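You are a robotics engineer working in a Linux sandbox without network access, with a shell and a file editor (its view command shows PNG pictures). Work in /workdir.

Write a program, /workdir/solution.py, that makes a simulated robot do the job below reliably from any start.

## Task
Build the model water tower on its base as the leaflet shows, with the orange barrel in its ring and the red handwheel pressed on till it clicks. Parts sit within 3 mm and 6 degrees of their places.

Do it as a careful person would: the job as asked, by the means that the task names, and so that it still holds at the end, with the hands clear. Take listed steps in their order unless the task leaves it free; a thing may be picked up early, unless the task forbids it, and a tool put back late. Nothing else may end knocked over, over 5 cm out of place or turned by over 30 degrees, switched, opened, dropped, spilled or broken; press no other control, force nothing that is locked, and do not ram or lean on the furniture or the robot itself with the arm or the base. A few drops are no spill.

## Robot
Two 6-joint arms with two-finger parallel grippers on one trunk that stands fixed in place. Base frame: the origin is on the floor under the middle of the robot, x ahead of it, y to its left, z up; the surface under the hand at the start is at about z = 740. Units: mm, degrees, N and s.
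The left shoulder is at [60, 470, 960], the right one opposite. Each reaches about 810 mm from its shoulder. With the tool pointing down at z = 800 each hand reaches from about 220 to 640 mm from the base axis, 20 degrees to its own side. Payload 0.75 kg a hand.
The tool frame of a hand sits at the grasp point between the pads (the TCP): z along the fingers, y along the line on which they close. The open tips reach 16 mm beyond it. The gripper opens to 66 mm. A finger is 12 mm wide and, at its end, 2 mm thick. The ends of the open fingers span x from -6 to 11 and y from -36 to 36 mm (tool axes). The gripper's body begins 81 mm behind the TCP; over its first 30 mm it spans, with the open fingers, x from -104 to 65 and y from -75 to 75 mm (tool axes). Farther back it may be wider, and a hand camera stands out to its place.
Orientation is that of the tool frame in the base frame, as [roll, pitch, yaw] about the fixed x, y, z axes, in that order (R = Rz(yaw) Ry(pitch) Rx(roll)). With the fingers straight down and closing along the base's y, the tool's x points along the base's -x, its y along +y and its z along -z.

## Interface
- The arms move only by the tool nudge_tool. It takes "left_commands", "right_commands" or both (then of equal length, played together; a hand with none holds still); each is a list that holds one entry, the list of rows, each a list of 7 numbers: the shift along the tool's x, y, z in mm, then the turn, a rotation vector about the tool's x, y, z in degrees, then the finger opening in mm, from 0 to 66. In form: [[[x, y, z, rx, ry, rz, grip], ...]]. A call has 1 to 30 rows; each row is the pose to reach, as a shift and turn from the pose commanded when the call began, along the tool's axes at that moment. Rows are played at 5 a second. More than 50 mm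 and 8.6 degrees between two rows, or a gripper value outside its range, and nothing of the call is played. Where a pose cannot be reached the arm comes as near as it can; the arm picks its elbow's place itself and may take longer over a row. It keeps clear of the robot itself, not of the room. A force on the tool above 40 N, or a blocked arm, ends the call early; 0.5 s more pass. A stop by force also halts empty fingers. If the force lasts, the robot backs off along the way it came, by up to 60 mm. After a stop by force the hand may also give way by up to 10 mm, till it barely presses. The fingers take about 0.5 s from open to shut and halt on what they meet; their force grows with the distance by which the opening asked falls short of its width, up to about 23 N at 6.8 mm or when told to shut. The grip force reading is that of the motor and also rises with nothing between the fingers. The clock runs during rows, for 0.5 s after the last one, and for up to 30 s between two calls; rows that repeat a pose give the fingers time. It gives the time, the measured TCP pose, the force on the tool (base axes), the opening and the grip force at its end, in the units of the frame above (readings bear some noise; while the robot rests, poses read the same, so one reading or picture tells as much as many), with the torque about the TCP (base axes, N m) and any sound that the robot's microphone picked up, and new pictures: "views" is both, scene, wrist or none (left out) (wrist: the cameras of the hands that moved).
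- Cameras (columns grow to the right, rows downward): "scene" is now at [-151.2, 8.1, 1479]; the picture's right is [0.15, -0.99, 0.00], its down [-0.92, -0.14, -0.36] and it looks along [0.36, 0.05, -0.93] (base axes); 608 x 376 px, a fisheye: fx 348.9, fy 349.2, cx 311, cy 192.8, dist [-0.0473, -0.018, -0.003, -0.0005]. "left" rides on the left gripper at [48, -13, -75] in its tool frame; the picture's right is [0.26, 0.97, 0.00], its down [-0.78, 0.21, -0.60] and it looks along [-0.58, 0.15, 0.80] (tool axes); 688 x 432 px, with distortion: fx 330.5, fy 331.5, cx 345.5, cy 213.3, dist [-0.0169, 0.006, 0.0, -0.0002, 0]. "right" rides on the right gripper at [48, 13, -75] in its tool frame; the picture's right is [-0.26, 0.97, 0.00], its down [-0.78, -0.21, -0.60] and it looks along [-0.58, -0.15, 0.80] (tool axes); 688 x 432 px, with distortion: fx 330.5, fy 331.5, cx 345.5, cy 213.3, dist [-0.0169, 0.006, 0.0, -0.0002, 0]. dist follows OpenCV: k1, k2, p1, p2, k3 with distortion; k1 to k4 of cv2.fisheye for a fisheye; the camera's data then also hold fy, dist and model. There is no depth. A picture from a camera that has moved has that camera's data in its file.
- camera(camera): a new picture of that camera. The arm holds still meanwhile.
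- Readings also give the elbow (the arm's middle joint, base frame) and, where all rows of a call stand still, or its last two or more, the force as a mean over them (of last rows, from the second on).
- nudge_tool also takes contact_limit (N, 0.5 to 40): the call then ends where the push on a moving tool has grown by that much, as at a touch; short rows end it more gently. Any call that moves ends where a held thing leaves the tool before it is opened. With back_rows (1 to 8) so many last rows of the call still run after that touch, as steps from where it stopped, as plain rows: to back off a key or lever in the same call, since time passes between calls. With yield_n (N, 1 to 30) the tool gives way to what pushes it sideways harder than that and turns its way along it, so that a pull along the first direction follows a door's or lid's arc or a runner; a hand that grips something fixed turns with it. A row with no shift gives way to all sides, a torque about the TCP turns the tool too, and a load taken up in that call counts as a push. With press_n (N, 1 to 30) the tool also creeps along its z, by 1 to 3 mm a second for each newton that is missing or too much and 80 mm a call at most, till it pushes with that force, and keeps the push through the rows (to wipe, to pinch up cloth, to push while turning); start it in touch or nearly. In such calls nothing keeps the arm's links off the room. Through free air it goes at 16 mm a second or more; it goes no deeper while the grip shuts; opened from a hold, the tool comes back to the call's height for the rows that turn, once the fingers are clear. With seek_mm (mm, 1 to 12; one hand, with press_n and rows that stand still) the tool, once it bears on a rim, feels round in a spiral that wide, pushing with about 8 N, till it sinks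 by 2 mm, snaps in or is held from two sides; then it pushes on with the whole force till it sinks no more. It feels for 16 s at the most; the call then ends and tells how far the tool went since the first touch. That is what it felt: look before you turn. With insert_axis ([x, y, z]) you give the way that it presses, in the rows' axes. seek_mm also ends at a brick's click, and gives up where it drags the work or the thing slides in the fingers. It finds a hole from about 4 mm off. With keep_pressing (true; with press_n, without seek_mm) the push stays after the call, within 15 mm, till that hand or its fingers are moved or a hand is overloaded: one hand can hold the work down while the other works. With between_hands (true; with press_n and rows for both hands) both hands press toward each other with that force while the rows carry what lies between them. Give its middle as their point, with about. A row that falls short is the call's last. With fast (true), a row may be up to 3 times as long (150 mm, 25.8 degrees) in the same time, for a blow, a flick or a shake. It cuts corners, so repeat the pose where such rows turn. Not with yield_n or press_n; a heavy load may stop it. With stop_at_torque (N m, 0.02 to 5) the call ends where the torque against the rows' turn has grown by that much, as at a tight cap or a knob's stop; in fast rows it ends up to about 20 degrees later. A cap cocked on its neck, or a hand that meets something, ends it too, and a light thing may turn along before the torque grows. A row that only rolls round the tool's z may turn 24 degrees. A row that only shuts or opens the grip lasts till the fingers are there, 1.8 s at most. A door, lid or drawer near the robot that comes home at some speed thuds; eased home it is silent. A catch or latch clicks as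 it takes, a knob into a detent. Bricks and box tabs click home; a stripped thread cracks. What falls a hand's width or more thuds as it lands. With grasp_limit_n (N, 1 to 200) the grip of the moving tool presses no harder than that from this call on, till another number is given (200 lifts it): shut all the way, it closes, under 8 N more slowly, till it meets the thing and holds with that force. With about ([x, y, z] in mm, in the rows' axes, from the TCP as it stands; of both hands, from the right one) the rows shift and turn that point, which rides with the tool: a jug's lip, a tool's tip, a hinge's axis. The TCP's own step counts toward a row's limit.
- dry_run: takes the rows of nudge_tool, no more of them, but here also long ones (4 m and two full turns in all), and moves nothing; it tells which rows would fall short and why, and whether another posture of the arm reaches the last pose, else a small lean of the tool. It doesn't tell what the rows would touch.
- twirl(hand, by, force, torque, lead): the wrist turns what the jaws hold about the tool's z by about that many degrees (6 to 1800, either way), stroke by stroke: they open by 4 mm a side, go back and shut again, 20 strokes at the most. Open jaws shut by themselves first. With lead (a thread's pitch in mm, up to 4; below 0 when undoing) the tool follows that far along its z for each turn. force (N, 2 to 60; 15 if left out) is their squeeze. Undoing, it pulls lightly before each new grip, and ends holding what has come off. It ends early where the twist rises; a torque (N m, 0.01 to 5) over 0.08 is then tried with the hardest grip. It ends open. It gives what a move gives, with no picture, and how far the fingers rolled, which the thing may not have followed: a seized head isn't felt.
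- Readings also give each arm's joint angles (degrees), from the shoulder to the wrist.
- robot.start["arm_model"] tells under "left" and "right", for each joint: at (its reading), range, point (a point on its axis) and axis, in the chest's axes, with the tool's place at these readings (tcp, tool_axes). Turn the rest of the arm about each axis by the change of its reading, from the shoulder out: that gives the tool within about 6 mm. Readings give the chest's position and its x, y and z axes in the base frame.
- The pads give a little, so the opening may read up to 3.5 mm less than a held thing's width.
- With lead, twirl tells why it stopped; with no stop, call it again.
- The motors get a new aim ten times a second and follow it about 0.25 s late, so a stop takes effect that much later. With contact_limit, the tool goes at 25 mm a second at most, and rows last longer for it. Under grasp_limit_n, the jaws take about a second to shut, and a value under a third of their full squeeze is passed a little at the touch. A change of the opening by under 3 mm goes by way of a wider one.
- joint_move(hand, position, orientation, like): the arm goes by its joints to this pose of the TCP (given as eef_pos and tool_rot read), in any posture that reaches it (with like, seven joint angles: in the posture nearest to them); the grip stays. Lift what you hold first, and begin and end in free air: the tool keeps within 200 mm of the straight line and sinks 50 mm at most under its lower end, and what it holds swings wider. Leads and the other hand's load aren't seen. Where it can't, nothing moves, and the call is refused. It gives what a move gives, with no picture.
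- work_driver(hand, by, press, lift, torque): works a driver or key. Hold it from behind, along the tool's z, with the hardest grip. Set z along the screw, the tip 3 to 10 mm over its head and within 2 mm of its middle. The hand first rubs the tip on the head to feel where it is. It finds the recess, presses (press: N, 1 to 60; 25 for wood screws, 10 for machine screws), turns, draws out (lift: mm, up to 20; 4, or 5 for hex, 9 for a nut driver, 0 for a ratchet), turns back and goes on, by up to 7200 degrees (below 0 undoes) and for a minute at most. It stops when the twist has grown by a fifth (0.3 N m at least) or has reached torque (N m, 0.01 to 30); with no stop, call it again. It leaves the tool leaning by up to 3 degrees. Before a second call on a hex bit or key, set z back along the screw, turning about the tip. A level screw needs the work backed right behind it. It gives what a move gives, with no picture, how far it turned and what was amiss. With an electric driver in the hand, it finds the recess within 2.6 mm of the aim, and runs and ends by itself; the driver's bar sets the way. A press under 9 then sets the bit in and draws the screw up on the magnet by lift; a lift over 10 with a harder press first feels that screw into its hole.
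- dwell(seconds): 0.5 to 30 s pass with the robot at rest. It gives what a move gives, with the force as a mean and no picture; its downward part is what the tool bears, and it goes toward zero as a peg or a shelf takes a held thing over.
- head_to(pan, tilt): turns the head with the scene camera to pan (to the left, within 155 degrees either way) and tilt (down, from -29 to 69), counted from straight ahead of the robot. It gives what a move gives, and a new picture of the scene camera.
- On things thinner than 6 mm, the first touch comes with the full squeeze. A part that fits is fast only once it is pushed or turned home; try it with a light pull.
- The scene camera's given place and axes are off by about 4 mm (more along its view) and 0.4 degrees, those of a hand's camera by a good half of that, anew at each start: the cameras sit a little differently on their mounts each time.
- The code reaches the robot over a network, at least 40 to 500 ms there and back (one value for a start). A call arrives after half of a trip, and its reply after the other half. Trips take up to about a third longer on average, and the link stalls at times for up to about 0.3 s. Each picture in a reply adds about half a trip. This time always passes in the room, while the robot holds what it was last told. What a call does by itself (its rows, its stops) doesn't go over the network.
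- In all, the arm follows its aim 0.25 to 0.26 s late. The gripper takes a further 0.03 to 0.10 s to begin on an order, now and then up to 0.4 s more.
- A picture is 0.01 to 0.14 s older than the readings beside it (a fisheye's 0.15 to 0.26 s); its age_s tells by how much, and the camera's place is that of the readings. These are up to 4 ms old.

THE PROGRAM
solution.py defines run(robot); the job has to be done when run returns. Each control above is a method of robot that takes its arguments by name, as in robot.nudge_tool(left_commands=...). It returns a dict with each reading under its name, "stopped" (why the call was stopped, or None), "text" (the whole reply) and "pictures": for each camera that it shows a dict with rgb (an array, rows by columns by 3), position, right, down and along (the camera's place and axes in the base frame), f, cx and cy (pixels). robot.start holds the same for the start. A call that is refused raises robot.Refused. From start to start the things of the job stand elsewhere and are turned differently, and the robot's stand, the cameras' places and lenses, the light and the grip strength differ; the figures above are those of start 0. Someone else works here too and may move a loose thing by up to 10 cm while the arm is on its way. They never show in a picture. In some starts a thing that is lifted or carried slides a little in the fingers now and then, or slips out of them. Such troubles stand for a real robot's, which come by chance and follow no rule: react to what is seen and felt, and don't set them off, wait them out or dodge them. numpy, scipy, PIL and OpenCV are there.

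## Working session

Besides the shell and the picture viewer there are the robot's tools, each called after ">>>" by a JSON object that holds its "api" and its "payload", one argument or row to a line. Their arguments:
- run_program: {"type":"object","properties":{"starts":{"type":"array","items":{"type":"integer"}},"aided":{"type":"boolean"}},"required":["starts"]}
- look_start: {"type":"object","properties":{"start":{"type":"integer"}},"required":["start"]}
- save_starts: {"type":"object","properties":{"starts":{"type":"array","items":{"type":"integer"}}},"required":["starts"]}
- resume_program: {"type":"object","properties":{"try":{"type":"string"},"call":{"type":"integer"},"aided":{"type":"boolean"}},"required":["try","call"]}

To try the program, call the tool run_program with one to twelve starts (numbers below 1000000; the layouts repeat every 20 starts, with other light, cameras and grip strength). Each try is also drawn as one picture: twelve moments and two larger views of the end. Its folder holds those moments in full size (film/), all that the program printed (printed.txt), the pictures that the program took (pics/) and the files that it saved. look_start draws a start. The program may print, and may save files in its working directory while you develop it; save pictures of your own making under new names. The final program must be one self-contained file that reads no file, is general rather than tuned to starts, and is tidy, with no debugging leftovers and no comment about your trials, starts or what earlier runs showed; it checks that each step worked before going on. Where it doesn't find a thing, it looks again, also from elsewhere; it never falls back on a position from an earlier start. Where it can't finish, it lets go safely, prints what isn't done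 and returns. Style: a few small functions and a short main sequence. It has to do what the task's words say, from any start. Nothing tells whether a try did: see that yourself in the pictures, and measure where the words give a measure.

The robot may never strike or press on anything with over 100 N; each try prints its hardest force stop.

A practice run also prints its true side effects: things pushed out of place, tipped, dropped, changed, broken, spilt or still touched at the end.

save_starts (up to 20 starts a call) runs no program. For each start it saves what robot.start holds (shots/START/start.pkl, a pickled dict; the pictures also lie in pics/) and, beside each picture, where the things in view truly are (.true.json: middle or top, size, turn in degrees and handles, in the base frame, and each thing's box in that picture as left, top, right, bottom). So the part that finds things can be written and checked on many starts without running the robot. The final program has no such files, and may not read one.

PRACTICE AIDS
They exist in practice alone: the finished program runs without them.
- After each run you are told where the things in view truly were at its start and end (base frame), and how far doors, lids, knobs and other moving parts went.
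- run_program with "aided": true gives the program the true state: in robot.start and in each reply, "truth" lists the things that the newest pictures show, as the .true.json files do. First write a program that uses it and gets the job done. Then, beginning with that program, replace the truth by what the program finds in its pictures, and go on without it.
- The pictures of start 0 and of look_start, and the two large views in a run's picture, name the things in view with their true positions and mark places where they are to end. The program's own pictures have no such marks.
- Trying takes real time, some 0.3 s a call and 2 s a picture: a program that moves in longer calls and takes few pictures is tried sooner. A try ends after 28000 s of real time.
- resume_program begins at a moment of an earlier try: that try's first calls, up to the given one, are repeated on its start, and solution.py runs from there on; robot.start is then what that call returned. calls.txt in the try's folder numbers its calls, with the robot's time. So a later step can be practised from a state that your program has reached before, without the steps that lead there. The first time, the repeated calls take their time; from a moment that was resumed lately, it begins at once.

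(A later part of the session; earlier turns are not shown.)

```bash
cd /workdir/dev; cat vis.py
```

```text
from geom import *


# ---------------------------------------------------------------- pictures

BORDER = 72
# The logarithms of red / green, blue / green and brightness, against the table's:
# a paint's pale end, its deep end, and its scatter in hue and in brightness.
PAINTS = {'table': ((0, 0, 0.1), (0.02, -0.04, -0.25), 0.035, 0.15),
          'wood': ((0.11, -0.16, 0.15), (0.2, -0.45, -0.3), 0.04, 0.2),
          'paper': ((0.02, 0, 0.35), (0.06, -0.1, 0.1), 0.05, 0.15),
          'ground': ((0.1, -0.27, -0.25), (0.2, -0.65, -0.65), 0.07, 0.2),
          'stone': ((0.04, -0.06, -0.1), (0.2, -0.55, -1.3), 0.05, 0.3),
          'steel': ((0.02, 0.04, -0.25), (0.1, -0.12, -1.3), 0.06, 0.25),
          'deck': ((0.17, -0.25, -0.65), (0.3, -0.6, -1.2), 0.06, 0.2),
          'cream': ((0.08, -0.14, 0), (0.25, -0.5, -0.7), 0.06, 0.25),
          'green': ((-0.1, -0.4, -0.75), (-0.5, -1.1, -1.4), 0.16, 0.3),
          'blue': ((-0.05, 0.03, -0.6), (-0.7, 0.5, -1.2), 0.12, 0.35),
          'yellow': ((0.17, -0.55, -0.2), (0.33, -2.3, -0.6), 0.12, 0.3),
          'rust': ((0.35, -0.35, -0.7), (0.75, -1.6, -1.3), 0.14, 0.3),
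          'orange': ((0.5, -0.7, -0.35), (0.8, -2.0, -0.7), 0.16, 0.3),
          'brick': ((0.85, -0.45, -0.7), (1.3, -0.9, -0.8), 0.2, 0.3),
          'red': ((0.6, -0.1, -0.45), (1.8, -0.5, -1.1), 0.18, 0.4),
          'dark': ((0.2, -0.3, -0.9), (0.3, -0.4, -2.5), 0.3, 0.4)}
RIVALS = {'green': {'cream'}, 'cream': {'green'}, 'red': {'orange'}, 'orange': {'brick'}}


class View:
    """One picture with its lens and its colour gradients."""

    def __init__(self, picture, eye=None):
        self.rgb, self.eye = picture['rgb'], eye
        self.focal = np.array([picture['f'], picture['fy']])
        self.centre = np.array([picture['cx'], picture['cy']])
        self.dist, self.fisheye = picture['dist'], picture['model'] == 'fisheye'
        self.size = np.array(self.rgb.shape[1::-1])
        self.smooth = cv2.GaussianBlur(self.rgb.astype(np.float32), (0, 0), 0.7)
        tones = cv2.transform(self.smooth, np.float32([[0.33, 0.34, 0.33], [0.7, -0.7, 0], [0.35, 0.35, -0.7]]))
        tones[..., 1:] = cv2.GaussianBlur(tones[..., 1:], (0, 0), 0.7)
        level = cv2.GaussianBlur(tones[..., 0], (0, 0), 7)[..., None] + 15
        self.slopes = [cv2.Sobel(tones, cv2.CV_32F, dx, 1 - dx, scale=1 / 8) / level for dx in (1, 0)]
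        self.floor = max(0.018, 2.2 * np.median(norm(self.slopes[0][::4, ::4], axis=2)))
        logs = np.log(self.smooth + 4)
        self.colours = np.dstack([logs[..., 0] - logs[..., 1], logs[..., 2] - logs[..., 1], np.log(tones[..., 0] + 4)])
        self.white, self.maps = np.float32([0.03, -0.07, 5.0]), {}

    def project(self, points):
        x, y, z = np.moveaxis(points, -1, 0)
        z = np.maximum(z, 1.0)
        x, y, k = x / z, y / z, self.dist
        rr = x * x + y * y
        if self.fisheye:
            r = np.sqrt(rr) + 1e-9
            a = np.arctan(r)
            gain = a * (1 + k[0] * a ** 2 + k[1] * a ** 4 + k[2] * a ** 6 + k[3] * a ** 8) / r
            flat = x * gain, y * gain
        else:
            rr = np.minimum(rr, 3)
            gain = 1 + k[0] * rr + k[1] * rr ** 2 + k[4] * rr ** 3
            flat = (x * gain + 2 * k[2] * x * y + k[3] * (rr + 2 * x * x),
                    y * gain + 2 * k[3] * x * y + k[2] * (rr + 2 * y * y))
        return np.stack(flat, -1) * self.focal + self.centre

    def inside(self, pixels, border=4):
        return ((pixels > border) & (pixels < self.size - 1 - border)).all(-1)

    def balance(self, points):
        """Takes the commonest greyish colour at these points (camera frame) for the table's."""
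        pixels = self.project(points)
        x, y = pixels[self.inside(pixels)].astype(int).T
        colours = self.colours[y, x][self.colours[y, x, 2] > 4.1]
        for width in (0.15, 0.1, 0.06):
            alike = norm((colours - self.white)[:, :2], axis=1) < width
            if alike.sum() > 60:
                self.white = np.median(colours[alike], 0)

    def likeness(self, paint):
        pale, deep, hue, brightness = PAINTS[paint]
        scale = np.float32([hue, hue, brightness])
        away, span = (self.colours - self.white - np.float32(pale)) / scale, np.float32(np.subtract(deep, pale)) / scale
        away -= np.clip(away @ span / (span @ span), 0, 1)[..., None] * span
        return np.exp(-0.5 * np.einsum('...i,...i', away, away))

    def shows(self, paint):
        """How surely each pixel shows a paint rather than table, wood or a rival paint, 0 to 1."""
        if paint not in self.maps:
            rivals = sum(map(self.likeness, {paint, 'table', 'wood', *RIVALS.get(paint, ())}))
            sure = cv2.morphologyEx(self.likeness(paint) / (rivals + 0.1), cv2.MORPH_CLOSE, np.ones((5, 5)))
            self.maps[paint] = np.pad(sure, BORDER)
        return self.maps[paint]

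    def strength(self, slope_x, slope_y, nx, ny):
        """How clear an edge with the normal (nx, ny) is, 0 to 1, with its raw and its signed contrast."""
        across = slope_x * nx + slope_y * ny
        power = (across ** 2).sum(-1)
        stray = ((slope_y * nx - slope_x * ny) ** 2).sum(-1)
        return power / (power + 4 * stray + self.floor ** 2), np.sqrt(power), across[..., 0]

    def edges(self, direction):
        """Edge strength for one of eight directions, on the ridges of the contrast only."""
        if direction not in self.maps:
            nx, ny = np.float32(turn(2, 22.5 * direction)[:2, 0])
            clear, contrast, _ = self.strength(*self.slopes, nx, ny)
            ahead, behind = (cv2.warpAffine(contrast, np.float32([[1, 0, s * nx], [0, 1, s * ny]]), tuple(self.size))
                             for s in (1, -1))
            ridge = clear * ((contrast >= ahead) & (contrast >= behind))
            self.maps[direction] = np.pad(cv2.GaussianBlur(ridge, (0, 0), 1.5), BORDER)
        return self.maps[direction]

    def swept(self, maps, pixels, reach):
        """The mean of the maps, each at its pixel, for shifts by every second pixel within the reach."""
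        dx, dy = reach
        at = np.clip(pixels.round().astype(int) + BORDER, reach, self.size - 1 + 2 * BORDER - reach)
        total = np.zeros((dy + 1, dx + 1), np.float32)
        for image, (x, y) in zip(maps, at):
            total += image[y - dy:y + dy + 1:2, x - dx:x + dx + 1:2]
        return total / max(len(at), 1)

    def edge_score(self, pixels, normal, reach):
        directions = np.round(np.arctan2(normal[:, 1], normal[:, 0]) / np.pi * 8).astype(int) % 8
        return self.swept(map(self.edges, directions), pixels, reach)

    def painted(self, shape, index, T, reach=(0, 0)):
        """How well patches of a shape at T show their paints."""
        return self.swept(map(self.shows, shape.paints[index]), self.project(apply(T, shape.patches[index])), reach)

    def paint_score(self, shape, index, T, reach=(0, 0)):
        """The same, where the shape's main paint must show and must end at its outline."""
        corners = self.project(apply(T, shape.corners))
        rays = spins(16)[:, :2, 0]
        rim = corners[(corners @ rays.T).argmax(0)]
        halo = rim + rays * (3 + 0.08 * np.ptp(rim, axis=0).min())
        main = shape.solids[0].paint
        return (np.sqrt(self.painted(shape, index, T, reach) * self.painted(shape, index[shape.paints[index] == main], T, reach))
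                * (1 - self.swept(repeat(self.shows(main)), halo, reach)))


def lookup(image, pixels):
    return cv2.remap(image, pixels.astype(np.float32), None, cv2.INTER_LINEAR, borderMode=cv2.BORDER_REPLICATE)


def unscreened(points, screens):
    """Which points (camera frame) have none of the screens before them."""
    seen = np.ones(len(points), bool)
    for hulls, place, margin in screens:
        back = inv(place)
        local = apply(back, points)
        for hull in hulls:
            seen[seen] = ~hull.hides(back[:3, 3], local[seen], margin)
    return seen


def facing_edges(shape, T):
    """Indices of the edge points of a shape at T (camera frame) that face the camera."""
    faces = (np.einsum('nkj,nj->nk', shape.normals, inv(T)[:3, 3] - shape.points) > 0).sum(1)
    return np.flatnonzero(np.select([shape.kind == SMOOTH, shape.kind == GROOVE], [faces == 1, faces == 2], faces > 0))


def visible(view, shape, T, screens, limit=450):
    """Those of them that the view should show."""
    eye, index = inv(T)[:3, 3], facing_edges(shape, T)
    index = thinned(index[view.inside(view.project(apply(T, shape.points[index])))], 3 * limit)
    for i, hull in enumerate(shape.hulls):
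        index = index[(shape.owner[index] == i) | ~hull.hides(eye, shape.points[index], -0.25)]
    return thinned(index[unscreened(apply(T, shape.points[index]), screens)], limit)


def visible_patches(view, shape, T, screens):
    points = apply(T, shape.patches + 0.3 * shape.facing)
    facing = (shape.facing @ T[:3, :3].T * unit(points)).sum(1) < -0.25
    index = np.flatnonzero(facing & view.inside(view.project(points)))
    return index[unscreened(points[index], [(shape.hulls, T, 0), *screens])]


def outline(view, shape, index, T):
    """Pixels and normals of edge points, their motion with the pose, and which side should be brighter."""
    local = shape.points[index]
    points = apply(T, local)
    pixels = view.project(points)
    motion = np.stack([view.project(points + 0.1 * axis) - pixels for axis in T[:3, :3].T], -1) * 10
    normal = unit(np.einsum('nij,nj->ni', motion, shape.along[index]))[:, ::-1] * [1, -1]
    shift = np.einsum('ni,nij->nj', normal, motion)
    faces = shape.normals[index]
    facing = np.einsum('nkj,nj->nk', faces, unit(inv(T)[:3, 3] - local))
    swap = faces[:, 0, 2] > faces[:, 1, 2]
    upper, lower = np.where(swap[:, None, None], faces, faces[:, ::-1]).transpose(1, 0, 2)
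    onto_upper = upper * (upper * lower).sum(1, keepdims=True) - lower
    known = (upper[:, 2] - lower[:, 2] > 0.25) & ((facing.min(1) > 0.1) & (shape.kind[index] == RIDGE)
                                                  | (shape.kind[index] == MOUTH))
    brighter = np.sign((shift * onto_upper).sum(1)) * known
    return pixels, normal, np.c_[shift, np.radians(np.cross(local, shift))], brighter


def edge_peaks(view, pixels, normal, brighter, reach):
    """Offsets along the normals of the picture's edges, and how clear each is."""
    offsets = np.arange(-reach - 1, reach + 2.0)
    at = pixels[:, None] + offsets[:, None] * normal[:, None]
    clear, contrast, signed = view.strength(*(lookup(s, at) for s in view.slopes),
                                            normal[:, 0, None, None], normal[:, 1, None, None])
    before, here, after = contrast[:, :-2], contrast[:, 1:-1], contrast[:, 2:]
    peak = (here > before) & (here >= after)
    fine = np.where(peak, (after - before) / (4 * here - 2 * before - 2 * after + 1e-9), 0)
    clear = np.where(signed * brighter[:, None] < 0, 0.15 * clear, clear)
    return offsets[1:-1] + fine, clear[:, 1:-1] * peak


def refine(view, shape, index, prior, stiffness, T, widths=(2.5, 1.6, 1.1, 0.8)):
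    """Pulls the edges of a shape onto the picture's. Gives the pose, its information and the match."""
    weight = shape.weight[index]
    worth = min(1.0, 40 / weight.sum()) / 0.4 ** 2
    for width in widths:
        pixels, normal, jacobian, brighter = outline(view, shape, index, T)
        offsets, clear = edge_peaks(view, pixels, normal, brighter, int(2.5 * width + 1))
        away, step = twist(inv(prior) @ T), np.zeros(6)
        for _ in range(3):
            pull = clear * np.exp(-0.5 * ((offsets - (jacobian @ step)[:, None]) / width) ** 2)
            match = pull.max(1)
            pull = pull ** 2 * (weight / ((pull ** 2).sum(1) + 0.08))[:, None] * worth / max(1, width) ** 2
            information = jacobian.T @ (jacobian * pull.sum(1)[:, None])
            step = np.linalg.solve(information + stiffness, jacobian.T @ (pull * offsets).sum(1) - stiffness @ away)
        T = T @ moved(step)
    return T, information, match @ weight / weight.sum()


def guesses(view, shape, index, T, spread):
    """Poses within the spread round T that put the outline on many edges, each with its score."""
    index = thinned(index, 160)
    local, root = shape.points[index], np.linalg.cholesky(spread)
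    pixels = view.project(apply(T, local))
    motion = np.stack([view.project(apply(T @ moved(0.05 * step), local)) - pixels for step in root.T], -1) * 20
    shift = motion.mean(0)
    cloud = shift @ shift.T + 1e-3 * np.eye(2)
    reach = 2 * np.minimum(1.6 * np.sqrt(np.diag(cloud)), 35).round().astype(int)
    grid = np.stack(np.meshgrid(*(np.arange(-r, r + 1, 2) for r in reach)), -1)
    unlikely = np.einsum('...i,ij,...j', grid, inv(cloud), grid)
    others = np.linalg.svd(shift)[2][2:].T
    _, sizes, modes = np.linalg.svd((motion @ others).reshape(-1, 4) / np.sqrt(len(index)), full_matrices=False)
    warps = np.array(list(product(*(np.arange(-n, n + 1) * 3 / size for size in sizes for n in [min(int(0.8 * size + 0.3), 4)]))))
    warps = warps[np.argsort(norm(warps, axis=1))[:60]]
    if len(warps) == 1 and reach.max() < 3:
        return []
    found = []
    for warp in warps:
        step = others @ modes.T @ warp
        pixels, normal, _, _ = outline(view, shape, index, T @ moved(root @ step))
        score = view.edge_score(pixels, normal, reach) * np.exp(-0.015 * (unlikely + warp @ warp)).astype(np.float32)
        tops = score == cv2.dilate(score, np.ones((3, 3)))
        found += [(value, T @ moved(root @ (step + shift.T @ inv(cloud) @ at)))
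                  for value, at in sorted(zip(score[tops], grid[tops]), key=lambda top: -top[0])[:3]]
    return found


def fit(view, shape, prior, spread, screens=(), starts=(np.eye(4),), count=5):
    """The best pose of a shape near a prior one (camera frame): pose, information, match, points used."""
    stiffness, trials, found = inv(spread), [], []
    for start in starts:
        index = visible(view, shape, prior @ start, screens)
        if len(index) >= 20:
            trials += [(score, T, index) for score, T in [(1, prior @ start)] + guesses(view, shape, index, prior @ start, spread)]
    for _, T, index in sorted(trials, key=lambda trial: -trial[0])[:count + len(starts)]:
        T, _, match = refine(view, shape, index, prior, stiffness, T, (2.5, 1.6, 1.1))
        away = twist(inv(prior) @ T)
        found.append((match - 0.003 * away @ stiffness @ away, T))
    if found:
        T = max(found, key=lambda f: f[0])[1]
        index = visible(view, shape, T, screens)
        if len(index) >= 20:
            return *refine(view, shape, index, prior, stiffness, T, (2.0, 1.3, 0.9, 0.8)), len(index)
    return prior, np.zeros((6, 6)), 0.0, 0
```

```bash
cd /workdir/runs/020_start11; cat printed.txt | tail -30; grep -n -E "find|!!|SOUND|plan|CHECK" log.txt | cut -c1-220 | head -90
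```

```text
the right arm was stopped: stopped in row 6 (right hand): the force on the tool passed its limit at 40 N (the readings are from after the stop); the commanded pose is now the measured one; trying again
the right arm was stopped: stopped in row 19 (right hand): the arm was blocked (hand on something outside); the commanded pose is now the measured one; trying again
the platform is nowhere to be seen; trying again
the platform is nowhere to be seen; trying again
the platform is nowhere to be seen; trying again
the platform is nowhere to be seen; trying again
the platform is nowhere to be seen; trying again
the platform is nowhere to be seen; trying again
the platform is nowhere to be seen; trying again
the platform is nowhere to be seen; trying again
the platform is nowhere to be seen; trying again
the platform is nowhere to be seen; trying again
GAVE UP: the platform could not be fitted
done 6 cpu 967
8:   9.1 #5  find base
30:  67.4 #23  find rack
37:  79.7 #27  find platform
79: 213.1 #65   !! Trouble the platform is nowhere to be seen
80: 213.1 #65  find frame
94: 236.3 #74  find green
104: 256.6 #81  find roof
113: 272.5 #87  find cream
122: 290.2 #93  find barrel
131: 310.7 #99  find wheel
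142: 338.1 #108  CHECKPOINT survey 108
144: 338.1 #108  CHECKPOINT base 108
147: 338.1 #108    plan leg 1 left lean 40 w10 from [568.4 137.3 749.2] -2 tilt 0 to STOP [ 327.  -185.7  746. ] 90 3.8s
177: 394.7 #132    plan leg 1 right lean 60 w10 from [ 326.5 -185.7  746.6] 90 tilt 88 to seat [578.  -13.  756.4] -175 0.0s
233: 463.5 #173  CHECKPOINT leg 1 173
236: 463.5 #173    plan leg 2 left lean 40 w10 from [570.7 190.3 749.4] -2 tilt 0 to STOP [ 433.  -128.9  746. ] 150 3.9s
264: 505.3 #195    plan leg 2 right lean 50 w10 from [ 433.1 -128.4  747.3] 150 tilt 88 to seat [585.  -84.1 756.7] -175 0.1s
321: 580.6 #238  CHECKPOINT leg 2 238
324: 580.6 #238    plan leg 3 left lean 40 w10 from [572.9 243.3 749.7] -2 tilt 0 to seat [506.4 -19.  756.4] -175 0.1s
380: 649.1 #279  CHECKPOINT leg 3 279
383: 649.1 #279    plan leg 4 left lean 60 w10 from [575.4 296.1 749.8] -2 tilt 0 to seat [512.9 -91.8 756.7] -175 0.1s
454: 724.6 #331  CHECKPOINT leg 4 331
457: 724.6 #331    plan frame right lean 20 w4 from [ 536.4 -203.6  758. ] 19 tilt 10 to seat [545.7 -52.6 810.3] -175 0.0s
529: 789.6 #372  CHECKPOINT frame 372
531: 789.6 #372   find platform
583: 927.6 #415     !! Trouble the right arm was stopped: stopped in row 6 (right hand): the force on the tool passed its limit at 40 N (the readings are from after the stop); the commanded pose is now the measured one
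584: 927.6 #415   find platform
627:1050.5 #451     !! Trouble the right arm was stopped: stopped in row 19 (right hand): the arm was blocked (hand on something outside); the commanded pose is now the measured one
628:1050.5 #451   find platform
673:1170.1 #489    !! Trouble the platform is nowhere to be seen
674:1170.1 #489   find platform
726:1302.4 #532    !! Trouble the platform is nowhere to be seen
727:1302.4 #532   find platform
784:1454.4 #580    !! Trouble the platform is nowhere to be seen
785:1454.4 #580   find platform
831:1592.4 #619    !! Trouble the platform is nowhere to be seen
832:1592.4 #619   find platform
884:1747.7 #663    !! Trouble the platform is nowhere to be seen
885:1747.7 #663   find platform
933:1891.8 #704    !! Trouble the platform is nowhere to be seen
934:1891.8 #704   find platform
980:2026.7 #743    !! Trouble the platform is nowhere to be seen
981:2026.7 #743   find platform
1028:2155.2 #783    !! Trouble the platform is nowhere to be seen
1029:2155.2 #783   find platform
1076:2299.4 #823    !! Trouble the platform is nowhere to be seen
1077:2299.4 #823   find platform
1133:2464.4 #870    !! Trouble the platform is nowhere to be seen
1134:2464.4 #870   !! Trouble the platform could not be fitted
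```

```bash
cd /workdir/dev; cat mk.py mock0.py ov.py rp.py st.py t2.py; ls /workdir/runs/020_start11
```

```text
# dry run on the kinematic mock, with perfect sight: mk.py N
import sys,os,time,json
sys.path.insert(0,'/workdir/dev');n=int(sys.argv[1]);os.makedirs(f'/tmp/mk{n}',exist_ok=True);os.chdir(f'/tmp/mk{n}')
import cell,find,plan,act,main1,mock0,dbg,t2
from act import *
P=t2.layout(n);P.setdefault('wheel',pose((450,400,740)));P.setdefault('barrel',pose((450,440,740)));P['leaflet']=pose((770,0,740),(0,0,-89))
for k,T in dict(platform=(600,-380),frame=(580,-220),green=(360,-245),cream=(476,-506),roof=(364,-386)).items(): P.setdefault(k,pose((*T,745)))
if 'rack' not in P: P['rack']=pose((455,240,740));P.update({k:P['rack']@T for k,T in RACK_PLACES.items()})
bd=[t for cam in('scene','left','right') for t in json.load(open(f'/workdir/shots/{n}/pics/000_{cam}.true.json'))['things'] if t['name']=='tank board']
m=mock0.Mock(n);H={}
def true(name): return forward(H[name][0],m.q[H[name][0]])@H[name][1] if name in H else P[name]
def grip(s,h,g):
    T=forward(h,s.q[h]);mine=[k for k in H if H[k][0]==h]
    if g==0 and not mine:
        k=m.picking;H[k]=(h,inv(T)@P[k]);s.g[h]=m.w-1
    elif g>0:
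        for k in mine:
            W=true(k);W=(W@THINGS[k].symmetries)[(W@THINGS[k].symmetries)[:,2,2].round(2).argmax()];del H[k];P[k]=raised(W,3 if k!='wheel' else 0) if W[2,3]>745 or k in RACK_PLACES else raised(W,740-W[2,3])
            if k in SEATS and norm((W-P['base']@SEATS[k].place)[:2,3])<3: P[k]=raised(W,(P['base']@SEATS[k].place)[2,3]-W[2,3])
        s.g[h]=g
    if 'wheel' in H and true('wheel')[2,3]<769 and norm((true('wheel')-P['base']@SEATS['wheel'].place)[:2,3])<3: dbg.S['cell'].clicked=True
mock0.Mock.grip=grip
def nearest(name,T): 
    c=true(name)@THINGS[name].symmetries;return c[norm(twist(inv(T)@c),axis=1).argmin()]
def eye_of(c,v): return c.where(v.eye) if v.eye=='scene eye' else forward(v.eye[:-4],m.q[v.eye[:-4]])@MOUNT[v.eye[:-4]]
def measure(c,v,name,strict=False):
    prior=c.belief.between(v.eye,name);k=len(visible(v,THINGS[name].shape,prior,c.screens(v.eye,[name])));T=inv(eye_of(c,v))@nearest(name,c.where(name));dbg.S['fit']=(T,0,.6,k)
    if k<30: return None
    c.belief.update(v.eye,name,T,np.eye(6)*30);return True
Cell.measure=measure;Cell.measure_mount=lambda *a:None
def sightings(c,v,name,*a,**k): return [Sighting(.5,true(name),rough_spread(name,true(name),5),inv(eye_of(c,v))@true(name),np.eye(6))]
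def map_bare(c,v):
    sc=[(THINGS[k].hulls,P[k]) for k in P if k!='base']+[([brick('wood',(-140,140),(-125,125),(-8,8)).hull],pose(b['centre'],(0,0,b['yaw']))) for b in bd[:1]]
    pts=(BENCH+[0,0,5])[:,None];bare=np.min([h.gap(apply(inv(T),pts[:,0])) for hs,T in sc for h in hs],0)>1
    c.bare=GRID*cv2.distanceTransform(np.pad((bare&(BENCH[:,0]>240)).reshape(len(BENCH_X),-1).astype(np.uint8),1),cv2.DIST_L2,3)[1:-1,1:-1]
p=act.pick
def pick(c,h,name,g,*a): m.w,m.picking=g.width,name;return p(c,h,name,g,*a)
act.pick=pick;act.map_bare_table=map_bare
for o in(find,plan,act): o.sightings=sightings
class Light(View):
    def __init__(s,p,eye):
        s.rgb,s.eye=p['rgb'][:8,:8],eye;s.focal=np.array([p['f'],p['fy']]);s.centre=np.array([p['cx'],p['cy']]);s.dist,s.fisheye=p['dist'],p['model']=='fisheye';s.size=np.array(p['rgb'].shape[1::-1]);s.white=0
    def balance(s,p): pass
cell.View=Light
main1.run(m);L=open('log.txt').read().splitlines()
print(n,'sim',round(m.t),'calls',m.calls,'pics',m.npics,*[w[3][:3]+w[-1][:0]+('~' if 'STOP' in w else '')+':'+[x for x in w if x in HANDS][0][0]+w[w.index('lean')+1] for w in map(str.split,L) if w[2]=='plan'])
import sys,pickle,json,copy
sys.path.insert(0,'/workdir/dev')
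from arm import *
class Refused(Exception): pass
class Mock:
    Refused=Refused
    def __init__(s,n):
        s.start=pickle.load(open(f'/workdir/shots/{n}/start.pkl','rb'));s.truth=json.load(open(f'/workdir/shots/{n}/pics/000_scene.true.json'))['things'];s.start['truth']=s.truth
        s.pics=dict(s.start['pictures']);s.t=0;s.calls=0;s.npics=0;s.g={h:66 for h in HANDS}
        s.cmd={h:pose(s.start[h+'_eef_pos'],Rotation.from_euler('xyz',s.start[h+'_tool_rot'],True).as_rotvec(True)) for h in HANDS}
        s.q={h:inverse(h,s.cmd[h]) for h in HANDS}
    def to(s,h,T):
        s.cmd[h]=T;q=inverse(h,T);assert np.isfinite(q).all();m,w=friction_band(h,q);s.q[h]=np.clip(s.q[h],q+m-w,q+m+w)
    def reply(s,cams=()):
        s.calls+=1;s.npics+=len(cams);r=dict(time_s=s.t,stopped=None,text='',truth=s.truth,pictures={c:s.pics[c] for c in cams})
        for h in HANDS:
            T=forward(h,s.q[h]);r[h+'_eef_pos']=T[:3,3].round(1).tolist();r[h+'_tool_rot']=Rotation.from_matrix(T[:3,:3]).as_euler('xyz',True).round(1).tolist();r[h+'_gripper_width']=s.g[h];r[h+'_contact_force']=[0,0,0]
        return r
    def joint_move(s,hand,position,orientation,**k): s.to(hand,pose(position,Rotation.from_euler('xyz',orientation,True).as_rotvec(True)));s.t+=1;return s.reply()
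    def nudge_tool(s,views=None,**k):
        json.dumps(k)
        for h in HANDS:
            if h+'_commands' in k:
                rows=k[h+'_commands'][0];assert 1<=len(rows)<=30;T0=s.cmd[h]
                for r in rows:
                    T=T0@moved(r[:6]);d=twist(inv(s.cmd[h])@T);assert norm(d[:3])<50 and norm(d[3:])<8.6 and 0<=r[6]<=66,d;s.to(h,T);s.grip(h,r[6])
                s.t+=.2*len(rows)+.7;cam=h
        return s.reply([cam] if views else [])
    def grip(s,h,g): s.g[h]=g
    def head_to(s,pan,tilt): return s.reply(['scene'])
    def dwell(s,seconds): s.t+=seconds;return s.reply()
    def camera(s,camera): s.npics+=1;return dict(pictures={camera:s.pics[camera]},text='')
# usage: ov.py rundir cols size tag... : overlays (yellow: fit, magenta: rejected fit, with 'p' suffix also the prior in cyan; 'f' suffix full frame)
import sys,pickle,glob,os
sys.path.insert(0,'/workdir/dev')
from tools import loadpic,sheet
from cell import *
run=f'/workdir/runs/{sys.argv[1]}';cols,size=int(sys.argv[2]),int(sys.argv[3]);ims=[]
for tag in sys.argv[4:]:
    opt=tag.lstrip('0123456789');n=int(tag[:len(tag)-len(opt)]);f=glob.glob(f'{run}/ov/{n:03d}_*.pkl')[0];cam=f.split('_')[-1][:-4]
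    P=pickle.load(open(f,'rb'));v=View(dict(P['pic'],rgb=cv2.imdecode(P['pic']['rgb'],1)))
    items=pickle.load(open(f[:-3]+'fit','rb')) if os.path.exists(f[:-3]+'fit') else [];pts=[]
    for name,prior,T,r in items:
        s=THINGS[name].shape
        for TT,col in [(T,(255,255,0) if r else (255,0,255))]+[(prior,(0,255,255))]*('p' in opt):
            i=visible(v,s,TT,(),900)
            if len(i) and 'n' not in opt: pts.append((v.project(apply(TT,s.points[i])),col))
            elif len(i): pts.append((v.project(apply(TT,s.points[i])),None))
    A=np.vstack([p for p,_ in (pts[-1:] if 'l' in opt else pts)]) if pts and 'f' not in opt else np.array([[0,0],v.size-1.])
    box=np.r_[np.maximum(A.min(0)-20,0),np.minimum(A.max(0)+20,v.size)].astype(int);z=size/max(box[2:]-box[:2])
    im=cv2.resize(v.rgb[box[1]:box[3],box[0]:box[2],::-1],None,fx=z,fy=z,interpolation=cv2.INTER_CUBIC)
    im=np.clip(255*(im/255.)**.75,0,255).astype(np.uint8)
    for p,col in pts:
        for x,y in ((p-box[:2]+.5)*z-.5).round().astype(int):
            if col and 0<=x<im.shape[1] and 0<=y<im.shape[0]: im[y:y+1+(z>1.5),x:x+1+(z>1.5)]=col
    if cam!='scene': im=im[::-1,::-1].copy()
    cv2.putText(im,f'{n} {cam}',(4,16),0,.55,(0,255,255),2);ims.append(im)
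sheet(ims,cols)
# replay helpers: c,v=at(run,n)
import sys,pickle,glob
from act import *
import mock0,find
np.set_printoptions(precision=2,suppress=True,linewidth=220)
def at(run,n):
    f=glob.glob(f'/workdir/runs/{run}/ov/{n:03d}_*.pkl')[0];P=pickle.load(open(f,'rb'));cam=f.split('_')[-1][:-4]
    c=Cell(mock0.Mock(0));c.belief,c.known,c.width=P['belief'],[k for k in P['known'] if k!='board'],P['width']
    if 'white' in P: c.whites[cam]=P['white']
    return c,c.view(cam,dict(P['pic'],rgb=cv2.imdecode(P['pic']['rgb'],1)))
# per part: sim seconds, transfers, gate tries (relax count), pushes that stuck, top vertical force, troubles, final error
import sys,re,glob
import numpy as np
rows={}
for run in sys.argv[1:]:
  for d in sorted(glob.glob(f'/workdir/runs/{run}*')):
    L=open(d+'/log.txt').read().splitlines();out=[];cur=None
    for l in L:
        w=l.split();t=float(w[0])
        if w[2]=='install': cur=dict(n=''.join(w[3:])[:4],t=t,mv=0,st=0,F=0,tr=0,back=0,sink=0)
        if cur is None: continue
        depth=len(l.split('#')[1])-len(l.split('#')[1].lstrip('0123456789 '))-len(w[1])
        if w[2]=='plan': cur['mv']+=1
        if w[2]=='sink': cur['sink']=depth
        elif depth<=cur['sink']: cur['sink']=0
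        if w[2]=='slide':
            m=re.search(r'miss \[(.*?)\].*F\[(.*?)\]',l);miss,F=(np.array(x.split(),float) for x in m.groups())
            cur['F']=max(cur['F'],F[2]);cur['st']+=cur['sink']>0 and miss[2]>4
        if w[2]=='!!': cur['tr']+=1
        if w[2]=='->' and w[3]=='False' and cur['sink']: cur['back']+=1
        if w[2]=='CHECKPOINT' or l is L[-1]:
            out.append(f"{cur['n']}:{t-cur['t']:.0f}s"+(f" mv{cur['mv']}" if cur['mv']!=1 else '')+(f" st{cur['st']}" if cur['st'] else '')+(f" back{cur['back']}" if cur['back'] else '')+(f" !{cur['tr']}" if cur['tr'] else '')+(f" F{cur['F']:.0f}" if cur['F']>12 else ''));cur=None
    print(d.split('/')[-1],' | '.join(out))
import json,time,sys
from plan import *
from data10 import truth_poses
from mock0 import Mock
np.set_printoptions(precision=1,suppress=True,linewidth=220)
def layout(n):
    P={}
    for c in('left','right','scene'):
        tp=truth_poses(json.load(open(f'/workdir/shots/{n}/pics/000_{c}.true.json'))['things'])
        if 'leg 4' not in tp: tp={k:v for k,v in tp.items() if not k.startswith('leg')}
        P.update({k:v[0] for k,v in tp.items()})
    if 'rack' not in P and 'pipe' in P: P['rack']=pose([P['pipe'][0,3],P['pipe'][1,3]-60,740],[0,0,heading(P['pipe'])+90])
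    if 'rack' in P: P.update({k:P['rack']@T for k,T in RACK_PLACES.items()})
    P.pop('board',None);P.setdefault('leaflet',pose((721,-20,740),(0,0,-89)))
    return P
if __name__=='__main__':
  for n in range(20):
    c=Cell(Mock(n));P=layout(n)
    for k,T in P.items(): c.put(k,None,T,[1]*6)
    out=[]
    for name,seat in [*zip(LEGS,LEG_SEATS),*SEATS.items()]:
        if name[:3] not in sys.argv[1:]: c.put(name,seat.holder,seat.place,[1]*6);continue
        if name not in P: out.append(f'{name}:?');c.put(name,seat.holder,seat.place,[1]*6);continue
        sc=c.scene([name,*HANDS]);a=grip_costs(c,name,c.where(name),30,sc,TAKING).min(1);b=grip_costs(c,name,seat.where(c),seat.rise,sc,LEAVING).min(1)
        t=a+b;h,g=np.unravel_index(t.argmin(),t.shape);G=THINGS[name].grips[g][0]
        out.append(f'{name[:3]}:'+(f'{"LR"[h]}{t.min():.1f}/{180-tilt(G):.0f}' if np.isfinite(t.min()) else f'--({a.min():.1f},{b[0].min():.1f},{b[1].min():.1f})'))
        c.put(name,seat.holder,seat.place,[1]*6)
    print(n,P['base'][:2,3].astype(int),int(heading(P['base'])),*out)
calls.txt
ck_108_base.pkl
ck_108_survey.pkl
ck_173_leg1.pkl
ck_238_leg2.pkl
ck_279_leg3.pkl
ck_331_leg4.pkl
ck_372_frame.pkl
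film
film.png
joints.pkl
log.txt
ov
pics
printed.txt
solution.py
```

```bash
cd /workdir/runs/020_start11; sed -n '37,80p;531,630p' log.txt | cut -c1-260
```

```text
  79.7 #27  find platform
  79.7 #27   travel left
  83.0 #28   travel right
  93.7 #31   sight 031_scene platform 0.38[0.48, 0.79, 1.0]@[654, -386, 748] 0.38[0.47, 0.79, 1.0]@[654, -386, 748] 0.34[0.47, 0.74, 0.99]@[656, -387, 747] 2.4s
  93.7 #31   confirm platform
  93.7 #31    travel right
  99.6 #33    sight 033_right platform 0.12[0.34, 0.36, 1.0]@[645, -392, 748] 0.11[0.36, 0.32, 0.93]@[652, -392, 736] 0.11[0.34, 0.32, 1.0]@[649, -392, 741] 1.9s
  99.6 #33    -> False
  99.6 #33   confirm platform
  99.6 #33    travel left
 105.9 #35    sight 035_left platform 0.10[0.22, 0.47, 1.0]@[251, 193, 747] 0.09[0.23, 0.42, 1.0]@[251, 204, 757] 0.09[0.2, 0.47, 0.96]@[251, 186, 740] 1.6s
 105.9 #35    -> False
 105.9 #35   travel left
 110.2 #37   sight 037_left platform 0.11[0.22, 0.48, 1.0]@[249, -148, 740] 0.10[0.21, 0.48, 1.0]@[248, -135, 748] 0.09[0.18, 0.53, 1.0]@[249, -7, 746] 4.0s
 110.2 #37   travel left
 116.9 #39   sight 039_left platform 0.13[0.22, 0.6, 1.0]@[248, 144, 760] 0.11[0.18, 0.6, 1.0]@[248, 144, 759] 0.10[0.17, 0.6, 1.0]@[248, 145, 759] 4.1s
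 116.9 #39   travel right
 125.6 #41   sight 041_right platform 0.10[0.22, 0.47, 1.0]@[225, -257, 766] 0.10[0.22, 0.45, 1.0]@[225, -232, 766] 0.09[0.22, 0.41, 1.0]@[224, -275, 760] 4.3s
 125.6 #41   travel left
 132.4 #43   sight 043_left platform 0.13[0.22, 0.6, 0.99]@[251, 261, 740] 0.13[0.23, 0.57, 1.0]@[251, 207, 752] 0.13[0.22, 0.59, 1.0]@[252, 274, 767] 3.8s
 132.4 #43   travel right
 139.7 #45   sight 045_right platform 0.04[0.31, 0.17, 0.67]@[714, -95, 764] 0.03[0.33, 0.15, 0.69]@[710, -94, 759] 0.03[0.21, 0.16, 1.0]@[563, -57, 765] 3.8s
 139.7 #45   travel right
 147.5 #47   sight 047_right platform 0.11[0.21, 0.54, 0.93]@[250, -371, 744] 0.10[0.2, 0.52, 1.0]@[251, -362, 760] 0.09[0.17, 0.54, 1.0]@[250, -361, 753] 4.0s
 147.5 #47   travel right
 154.5 #49   sight 049_right platform 0.26[0.4, 0.66, 1.0]@[644, -393, 750] 0.22[0.37, 0.61, 1.0]@[643, -392, 751] 0.22[0.36, 0.6, 1.0]@[643, -392, 751] 5.0s
 154.5 #49   travel right
 161.8 #51   sight 051_right platform 0.15[0.24, 0.62, 1.0]@[250, -157, 742] 0.14[0.22, 0.62, 1.0]@[250, -155, 746] 0.13[0.23, 0.59, 1.0]@[250, -172, 744] 5.4s
 161.8 #51   travel left
 169.7 #53   sight 053_left platform 1.9s
 169.7 #53   travel left
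 174.4 #55   sight 055_left platform 0.12[0.25, 0.47, 1.0]@[234, 308, 753] 0.09[0.17, 0.54, 1.0]@[237, 370, 755] 0.09[0.17, 0.56, 1.0]@[237, 371, 757] 3.6s
 174.4 #55   travel left
 182.7 #57   sight 057_left platform 0.04[0.21, 0.2, 0.98]@[585, -28, 759] 0.03[0.19, 0.15, 1.0]@[585, -27, 756] 0.03[0.24, 0.19, 0.59]@[728, -121, 769] 3.9s
 182.7 #57   travel right
 191.0 #59   sight 059_right platform 0.10[0.16, 0.61, 1.0]@[229, -539, 770] 0.10[0.16, 0.59, 1.0]@[181, -582, 749] 0.09[0.15, 0.57, 1.0]@[200, -569, 763] 3.8s
 191.0 #59   travel right
 198.2 #61   sight 061_right platform 0.23[0.44, 0.54, 1.0]@[642, -392, 753] 0.23[0.44, 0.53, 1.0]@[642, -393, 752] 0.20[0.4, 0.49, 1.0]@[642, -392, 752] 3.8s
 198.2 #61   travel right
 204.7 #63   sight 063_right platform 0.21[0.48, 0.44, 1.0]@[646, -394, 742] 0.17[0.48, 0.42, 0.87]@[645, -395, 737] 0.16[0.42, 0.38, 1.0]@[646, -393, 742] 4.9s
 204.7 #63   travel left
 213.1 #65   sight 065_left platform 1.2s
 213.1 #65   !! Trouble the platform is nowhere to be seen
 213.1 #65  find frame
 789.6 #372   find platform
 789.6 #372    travel left
 793.5 #373    travel right
 798.0 #375    sight 375_scene platform 0.37[0.47, 0.78, 1.0]@[654, -385, 748] 0.37[0.47, 0.79, 1.0]@[654, -385, 748] 0.33[0.46, 0.74, 0.98]@[656, -386, 746] 2.5s
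 798.0 #375    confirm platform
 798.0 #375     travel right
 804.0 #377     sight 377_right platform 0.14[0.37, 0.38, 1.0]@[646, -393, 744] 0.12[0.33, 0.36, 1.0]@[648, -392, 742] 0.11[0.34, 0.33, 1.0]@[642, -392, 754] 1.8s
 804.0 #377     -> False
 804.0 #377    confirm platform
 804.0 #377     travel left
 810.5 #379     sight 379_left platform 0.08[0.22, 0.37, 0.96]@[251, 145, 741] 0.07[0.2, 0.38, 0.94]@[251, 146, 741] 0.07[0.2, 0.36, 1.0]@[253, 155, 750] 1.4s
 810.5 #379     -> False
 810.5 #379    confirm platform
 810.5 #379     travel left
 817.5 #381     sight 381_left platform 0.04[0.31, 0.11, 1.0]@[550, -100, 770] 0.02[0.36, 0.05, 0.99]@[549, -99, 766] 0.01[0.19, 0.03, 1.0]@[560, -108, 756] 1.2s
 817.5 #381     -> False
 817.5 #381    confirm platform
 817.5 #381     travel left
 823.3 #383     sight 383_left platform 0.06[0.25, 0.23, 1.0]@[255, 175, 746] 0.04[0.16, 0.25, 1.0]@[256, 175, 743] 0.03[0.13, 0.24, 1.0]@[256, 193, 749] 1.1s
 823.3 #383     -> False
 823.3 #383    travel left
 826.8 #385    sight 385_left platform 0.12[0.21, 0.56, 1.0]@[251, -6, 760] 0.12[0.2, 0.58, 1.0]@[251, -2, 757] 0.11[0.18, 0.6, 1.0]@[252, -7, 757] 4.2s
 826.8 #385    travel left
 833.8 #387    sight 387_left platform 0.11[0.2, 0.58, 0.96]@[250, 114, 745] 0.11[0.21, 0.56, 0.93]@[250, 115, 745] 0.09[0.16, 0.58, 0.97]@[251, 115, 746] 3.0s
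 833.8 #387    travel right
 841.5 #389    sight 389_right platform 0.10[0.22, 0.44, 1.0]@[225, -229, 770] 0.09[0.29, 0.3, 1.0]@[224, -378, 772] 0.09[0.21, 0.4, 1.0]@[225, -273, 763] 4.6s
 841.5 #389    travel right
 849.0 #391    sight 391_right platform 0.04[0.17, 0.23, 1.0]@[583, -59, 776] 0.04[0.21, 0.19, 1.0]@[603, -52, 774] 0.03[0.18, 0.17, 0.98]@[556, -44, 769] 3.8s
 849.0 #391    travel left
 855.5 #393    sight 393_left platform 0.12[0.23, 0.51, 0.98]@[249, 232, 744] 0.10[0.23, 0.54, 0.84]@[248, 246, 739] 0.10[0.22, 0.52, 0.9]@[249, 246, 742] 3.1s
 855.5 #393    travel right
 862.2 #395    sight 395_right platform 0.20[0.35, 0.57, 1.0]@[640, -390, 758] 0.20[0.36, 0.56, 1.0]@[646, -400, 750] 0.17[0.32, 0.52, 1.0]@[647, -403, 747] 3.8s
 862.2 #395    travel right
 869.6 #397    sight 397_right platform 0.07[0.16, 0.45, 0.97]@[249, -417, 747] 0.07[0.18, 0.45, 0.91]@[248, -416, 743] 0.07[0.18, 0.41, 0.91]@[248, -412, 742] 4.0s
 869.6 #397    travel left
 877.7 #399    sight 399_left platform 0.06[0.31, 0.2, 1.0]@[549, -109, 756] 0.04[0.32, 0.12, 1.0]@[551, -123, 775] 0.04[0.32, 0.11, 1.0]@[552, -177, 754] 3.3s
 877.7 #399    travel left
 884.0 #401    sight 401_left platform 0.06[0.18, 0.35, 1.0]@[277, 103, 775] 0.04[0.15, 0.26, 1.0]@[267, 101, 753] 0.02[0.12, 0.18, 1.0]@[267, 114, 760] 3.0s
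 884.0 #401    travel left
 889.8 #403    sight 403_left platform 0.13[0.28, 0.46, 1.0]@[253, 358, 759] 0.12[0.23, 0.5, 1.0]@[252, 354, 746] 0.11[0.25, 0.43, 1.0]@[254, 367, 770] 3.2s
 889.8 #403    travel right
 896.7 #405    sight 405_right platform 0.22[0.41, 0.55, 1.0]@[641, -393, 755] 0.19[0.38, 0.5, 1.0]@[641, -392, 755] 0.16[0.33, 0.5, 1.0]@[643, -394, 750] 3.7s
 896.7 #405    travel right
 903.1 #407    sight 407_right platform 0.05[0.26, 0.2, 1.0]@[251, -510, 742] 0.05[0.25, 0.2, 1.0]@[250, -509, 745] 0.05[0.28, 0.16, 1.0]@[267, -504, 768] 4.0s
 903.1 #407    travel right
 909.6 #409    sight 409_right platform 0.07[0.19, 0.4, 0.85]@[248, -474, 739] 0.06[0.2, 0.46, 0.7]@[247, -474, 734] 0.05[0.31, 0.15, 1.0]@[494, -676, 770] 4.0s
 909.6 #409    travel left
 915.9 #411    sight 411_left platform 0.01[0.09, 0.15, 1.0]@[511, 584, 752] 0.01[0.15, 0.09, 1.0]@[300, 480, 760] 0.01[0.08, 0.15, 1.0]@[511, 584, 753] 1.9s
 915.9 #411    travel left
 921.1 #413    sight 413_left platform 0.01[0.08, 0.09, 0.88]@[605, 280, 736] 0.00[0.09, 0.02, 1.0]@[585, 255, 741] 0.00[0.07, 0.01, 1.0]@[631, 316, 755] 2.7s
 921.1 #413    travel right
 926.7 #414     restart right
 927.6 #415     !! Trouble the right arm was stopped: stopped in row 6 (right hand): the force on the tool passed its limit at 40 N (the readings are from after the stop); the commanded pose is now the measured one
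 927.6 #415   find platform
 927.6 #415    travel left
 931.3 #416    travel right
 935.9 #418    sight 418_scene platform 0.38[0.48, 0.79, 1.0]@[654, -386, 748] 0.38[0.47, 0.79, 1.0]@[654, -386, 748] 0.34[0.46, 0.74, 0.99]@[656, -387, 747] 2.6s
 935.9 #418    confirm platform
 935.9 #418     travel right
 942.0 #420     sight 420_right platform 0.11[0.36, 0.31, 1.0]@[649, -391, 743] 0.11[0.33, 0.34, 1.0]@[648, -392, 744] 0.10[0.33, 0.31, 1.0]@[649, -392, 743] 1.9s
 942.0 #420     -> False
 942.0 #420    confirm platform
 942.0 #420     travel left
 948.8 #422     sight 422_left platform 0.05[0.25, 0.21, 1.0]@[529, -96, 774] 0.02[0.24, 0.09, 0.99]@[551, -103, 757] 0.00[0.11, 0.04, 0.99]@[618, -46, 761] 1.3s
 948.8 #422     -> False
 948.8 #422    confirm platform
 948.8 #422     travel left
 954.7 #424     sight 424_left platform 0.05[0.19, 0.26, 1.0]@[267, 180, 763] 0.05[0.19, 0.24, 1.0]@[257, 175, 741] 0.04[0.14, 0.26, 1.0]@[241, 184, 743] 1.3s
 954.7 #424     -> False
 954.7 #424    travel left
 958.6 #426    sight 426_left platform 0.14[0.24, 0.58, 1.0]@[250, -11, 743] 0.12[0.22, 0.56, 1.0]@[252, -5, 763] 0.11[0.2, 0.62, 0.88]@[250, -15, 739] 4.1s
 958.6 #426    travel left
 965.5 #428    sight 428_left platform 0.12[0.2, 0.59, 1.0]@[253, 121, 756] 0.11[0.2, 0.59, 0.95]@[250, 92, 742] 0.10[0.19, 0.58, 0.94]@[250, 118, 742] 2.7s
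 965.5 #428    travel right
 972.9 #430    sight 430_right platform 0.18[0.31, 0.59, 1.0]@[618, -381, 768] 0.09[0.2, 0.46, 1.0]@[224, -257, 771] 0.09[0.21, 0.44, 1.0]@[225, -233, 771] 5.0s
 972.9 #430    travel right
 980.7 #432    sight 432_right platform 0.06[0.31, 0.18, 1.0]@[590, -51, 779] 0.02[0.13, 0.18, 1.0]@[634, -311, 755] 0.02[0.17, 0.13, 0.99]@[561, -45, 762] 4.1s
 980.7 #432    travel left
 987.3 #434    sight 434_left platform 0.14[0.26, 0.52, 1.0]@[252, 204, 758] 0.11[0.22, 0.5, 1.0]@[252, 263, 755] 0.09[0.23, 0.57, 0.7]@[247, 243, 733] 3.1s
 987.3 #434    travel right
 994.2 #436    sight 436_right platform 0.19[0.28, 0.7, 1.0]@[648, -395, 752] 0.05[0.15, 0.4, 0.85]@[668, -318, 742] 0.05[0.21, 0.24, 1.0]@[570, 22, 767] 4.3s
 994.2 #436    travel right
1001.9 #438    sight 438_right platform 0.08[0.18, 0.42, 1.0]@[247, -381, 747] 0.08[0.16, 0.49, 1.0]@[239, -573, 759] 0.07[0.17, 0.38, 1.0]@[246, -435, 751] 4.4s
1001.9 #438    travel left
1010.4 #440    sight 440_left platform 0.08[0.3, 0.26, 1.0]@[549, -98, 762] 0.05[0.24, 0.22, 1.0]@[550, -116, 762] 0.04[0.3, 0.13, 1.0]@[549, -128, 770] 3.8s
1010.4 #440    travel left
1017.4 #442    sight 442_left platform 0.03[0.11, 0.26, 1.0]@[268, 91, 750] 0.02[0.09, 0.22, 1.0]@[286, 102, 758] 0.01[0.09, 0.16, 1.0]@[283, 107, 746] 3.0s
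1017.4 #442    travel right
1024.0 #444    sight 444_right platform 0.35[0.47, 0.74, 1.0]@[640, -393, 755] 0.28[0.38, 0.72, 1.0]@[642, -394, 752] 0.25[0.37, 0.68, 1.0]@[645, -392, 747] 3.8s
1024.0 #444    travel left
1030.5 #446    sight 446_left platform 0.12[0.26, 0.47, 1.0]@[252, 288, 749] 0.11[0.24, 0.46, 1.0]@[254, 341, 758] 0.10[0.24, 0.49, 0.86]@[249, 273, 738] 3.3s
1030.5 #446    travel left
1038.0 #447    travel right
1040.9 #449    sight 449_right platform 0.29[0.44, 0.68, 1.0]@[639, -393, 755] 0.29[0.43, 0.67, 1.0]@[642, -391, 753] 0.28[0.42, 0.67, 1.0]@[645, -389, 750] 4.0s
1040.9 #449    travel right
1049.6 #450     restart right
1050.5 #451     !! Trouble the right arm was stopped: stopped in row 19 (right hand): the arm was blocked (hand on something outside); the commanded pose is now the measured one
1050.5 #451   find platform
1050.5 #451    travel right
1054.6 #453    sight 453_scene platform 0.38[0.48, 0.79, 1.0]@[654, -386, 748] 0.37[0.47, 0.79, 1.0]@[654, -386, 748] 0.34[0.47, 0.75, 0.98]@[656, -387, 746] 2.6s
```

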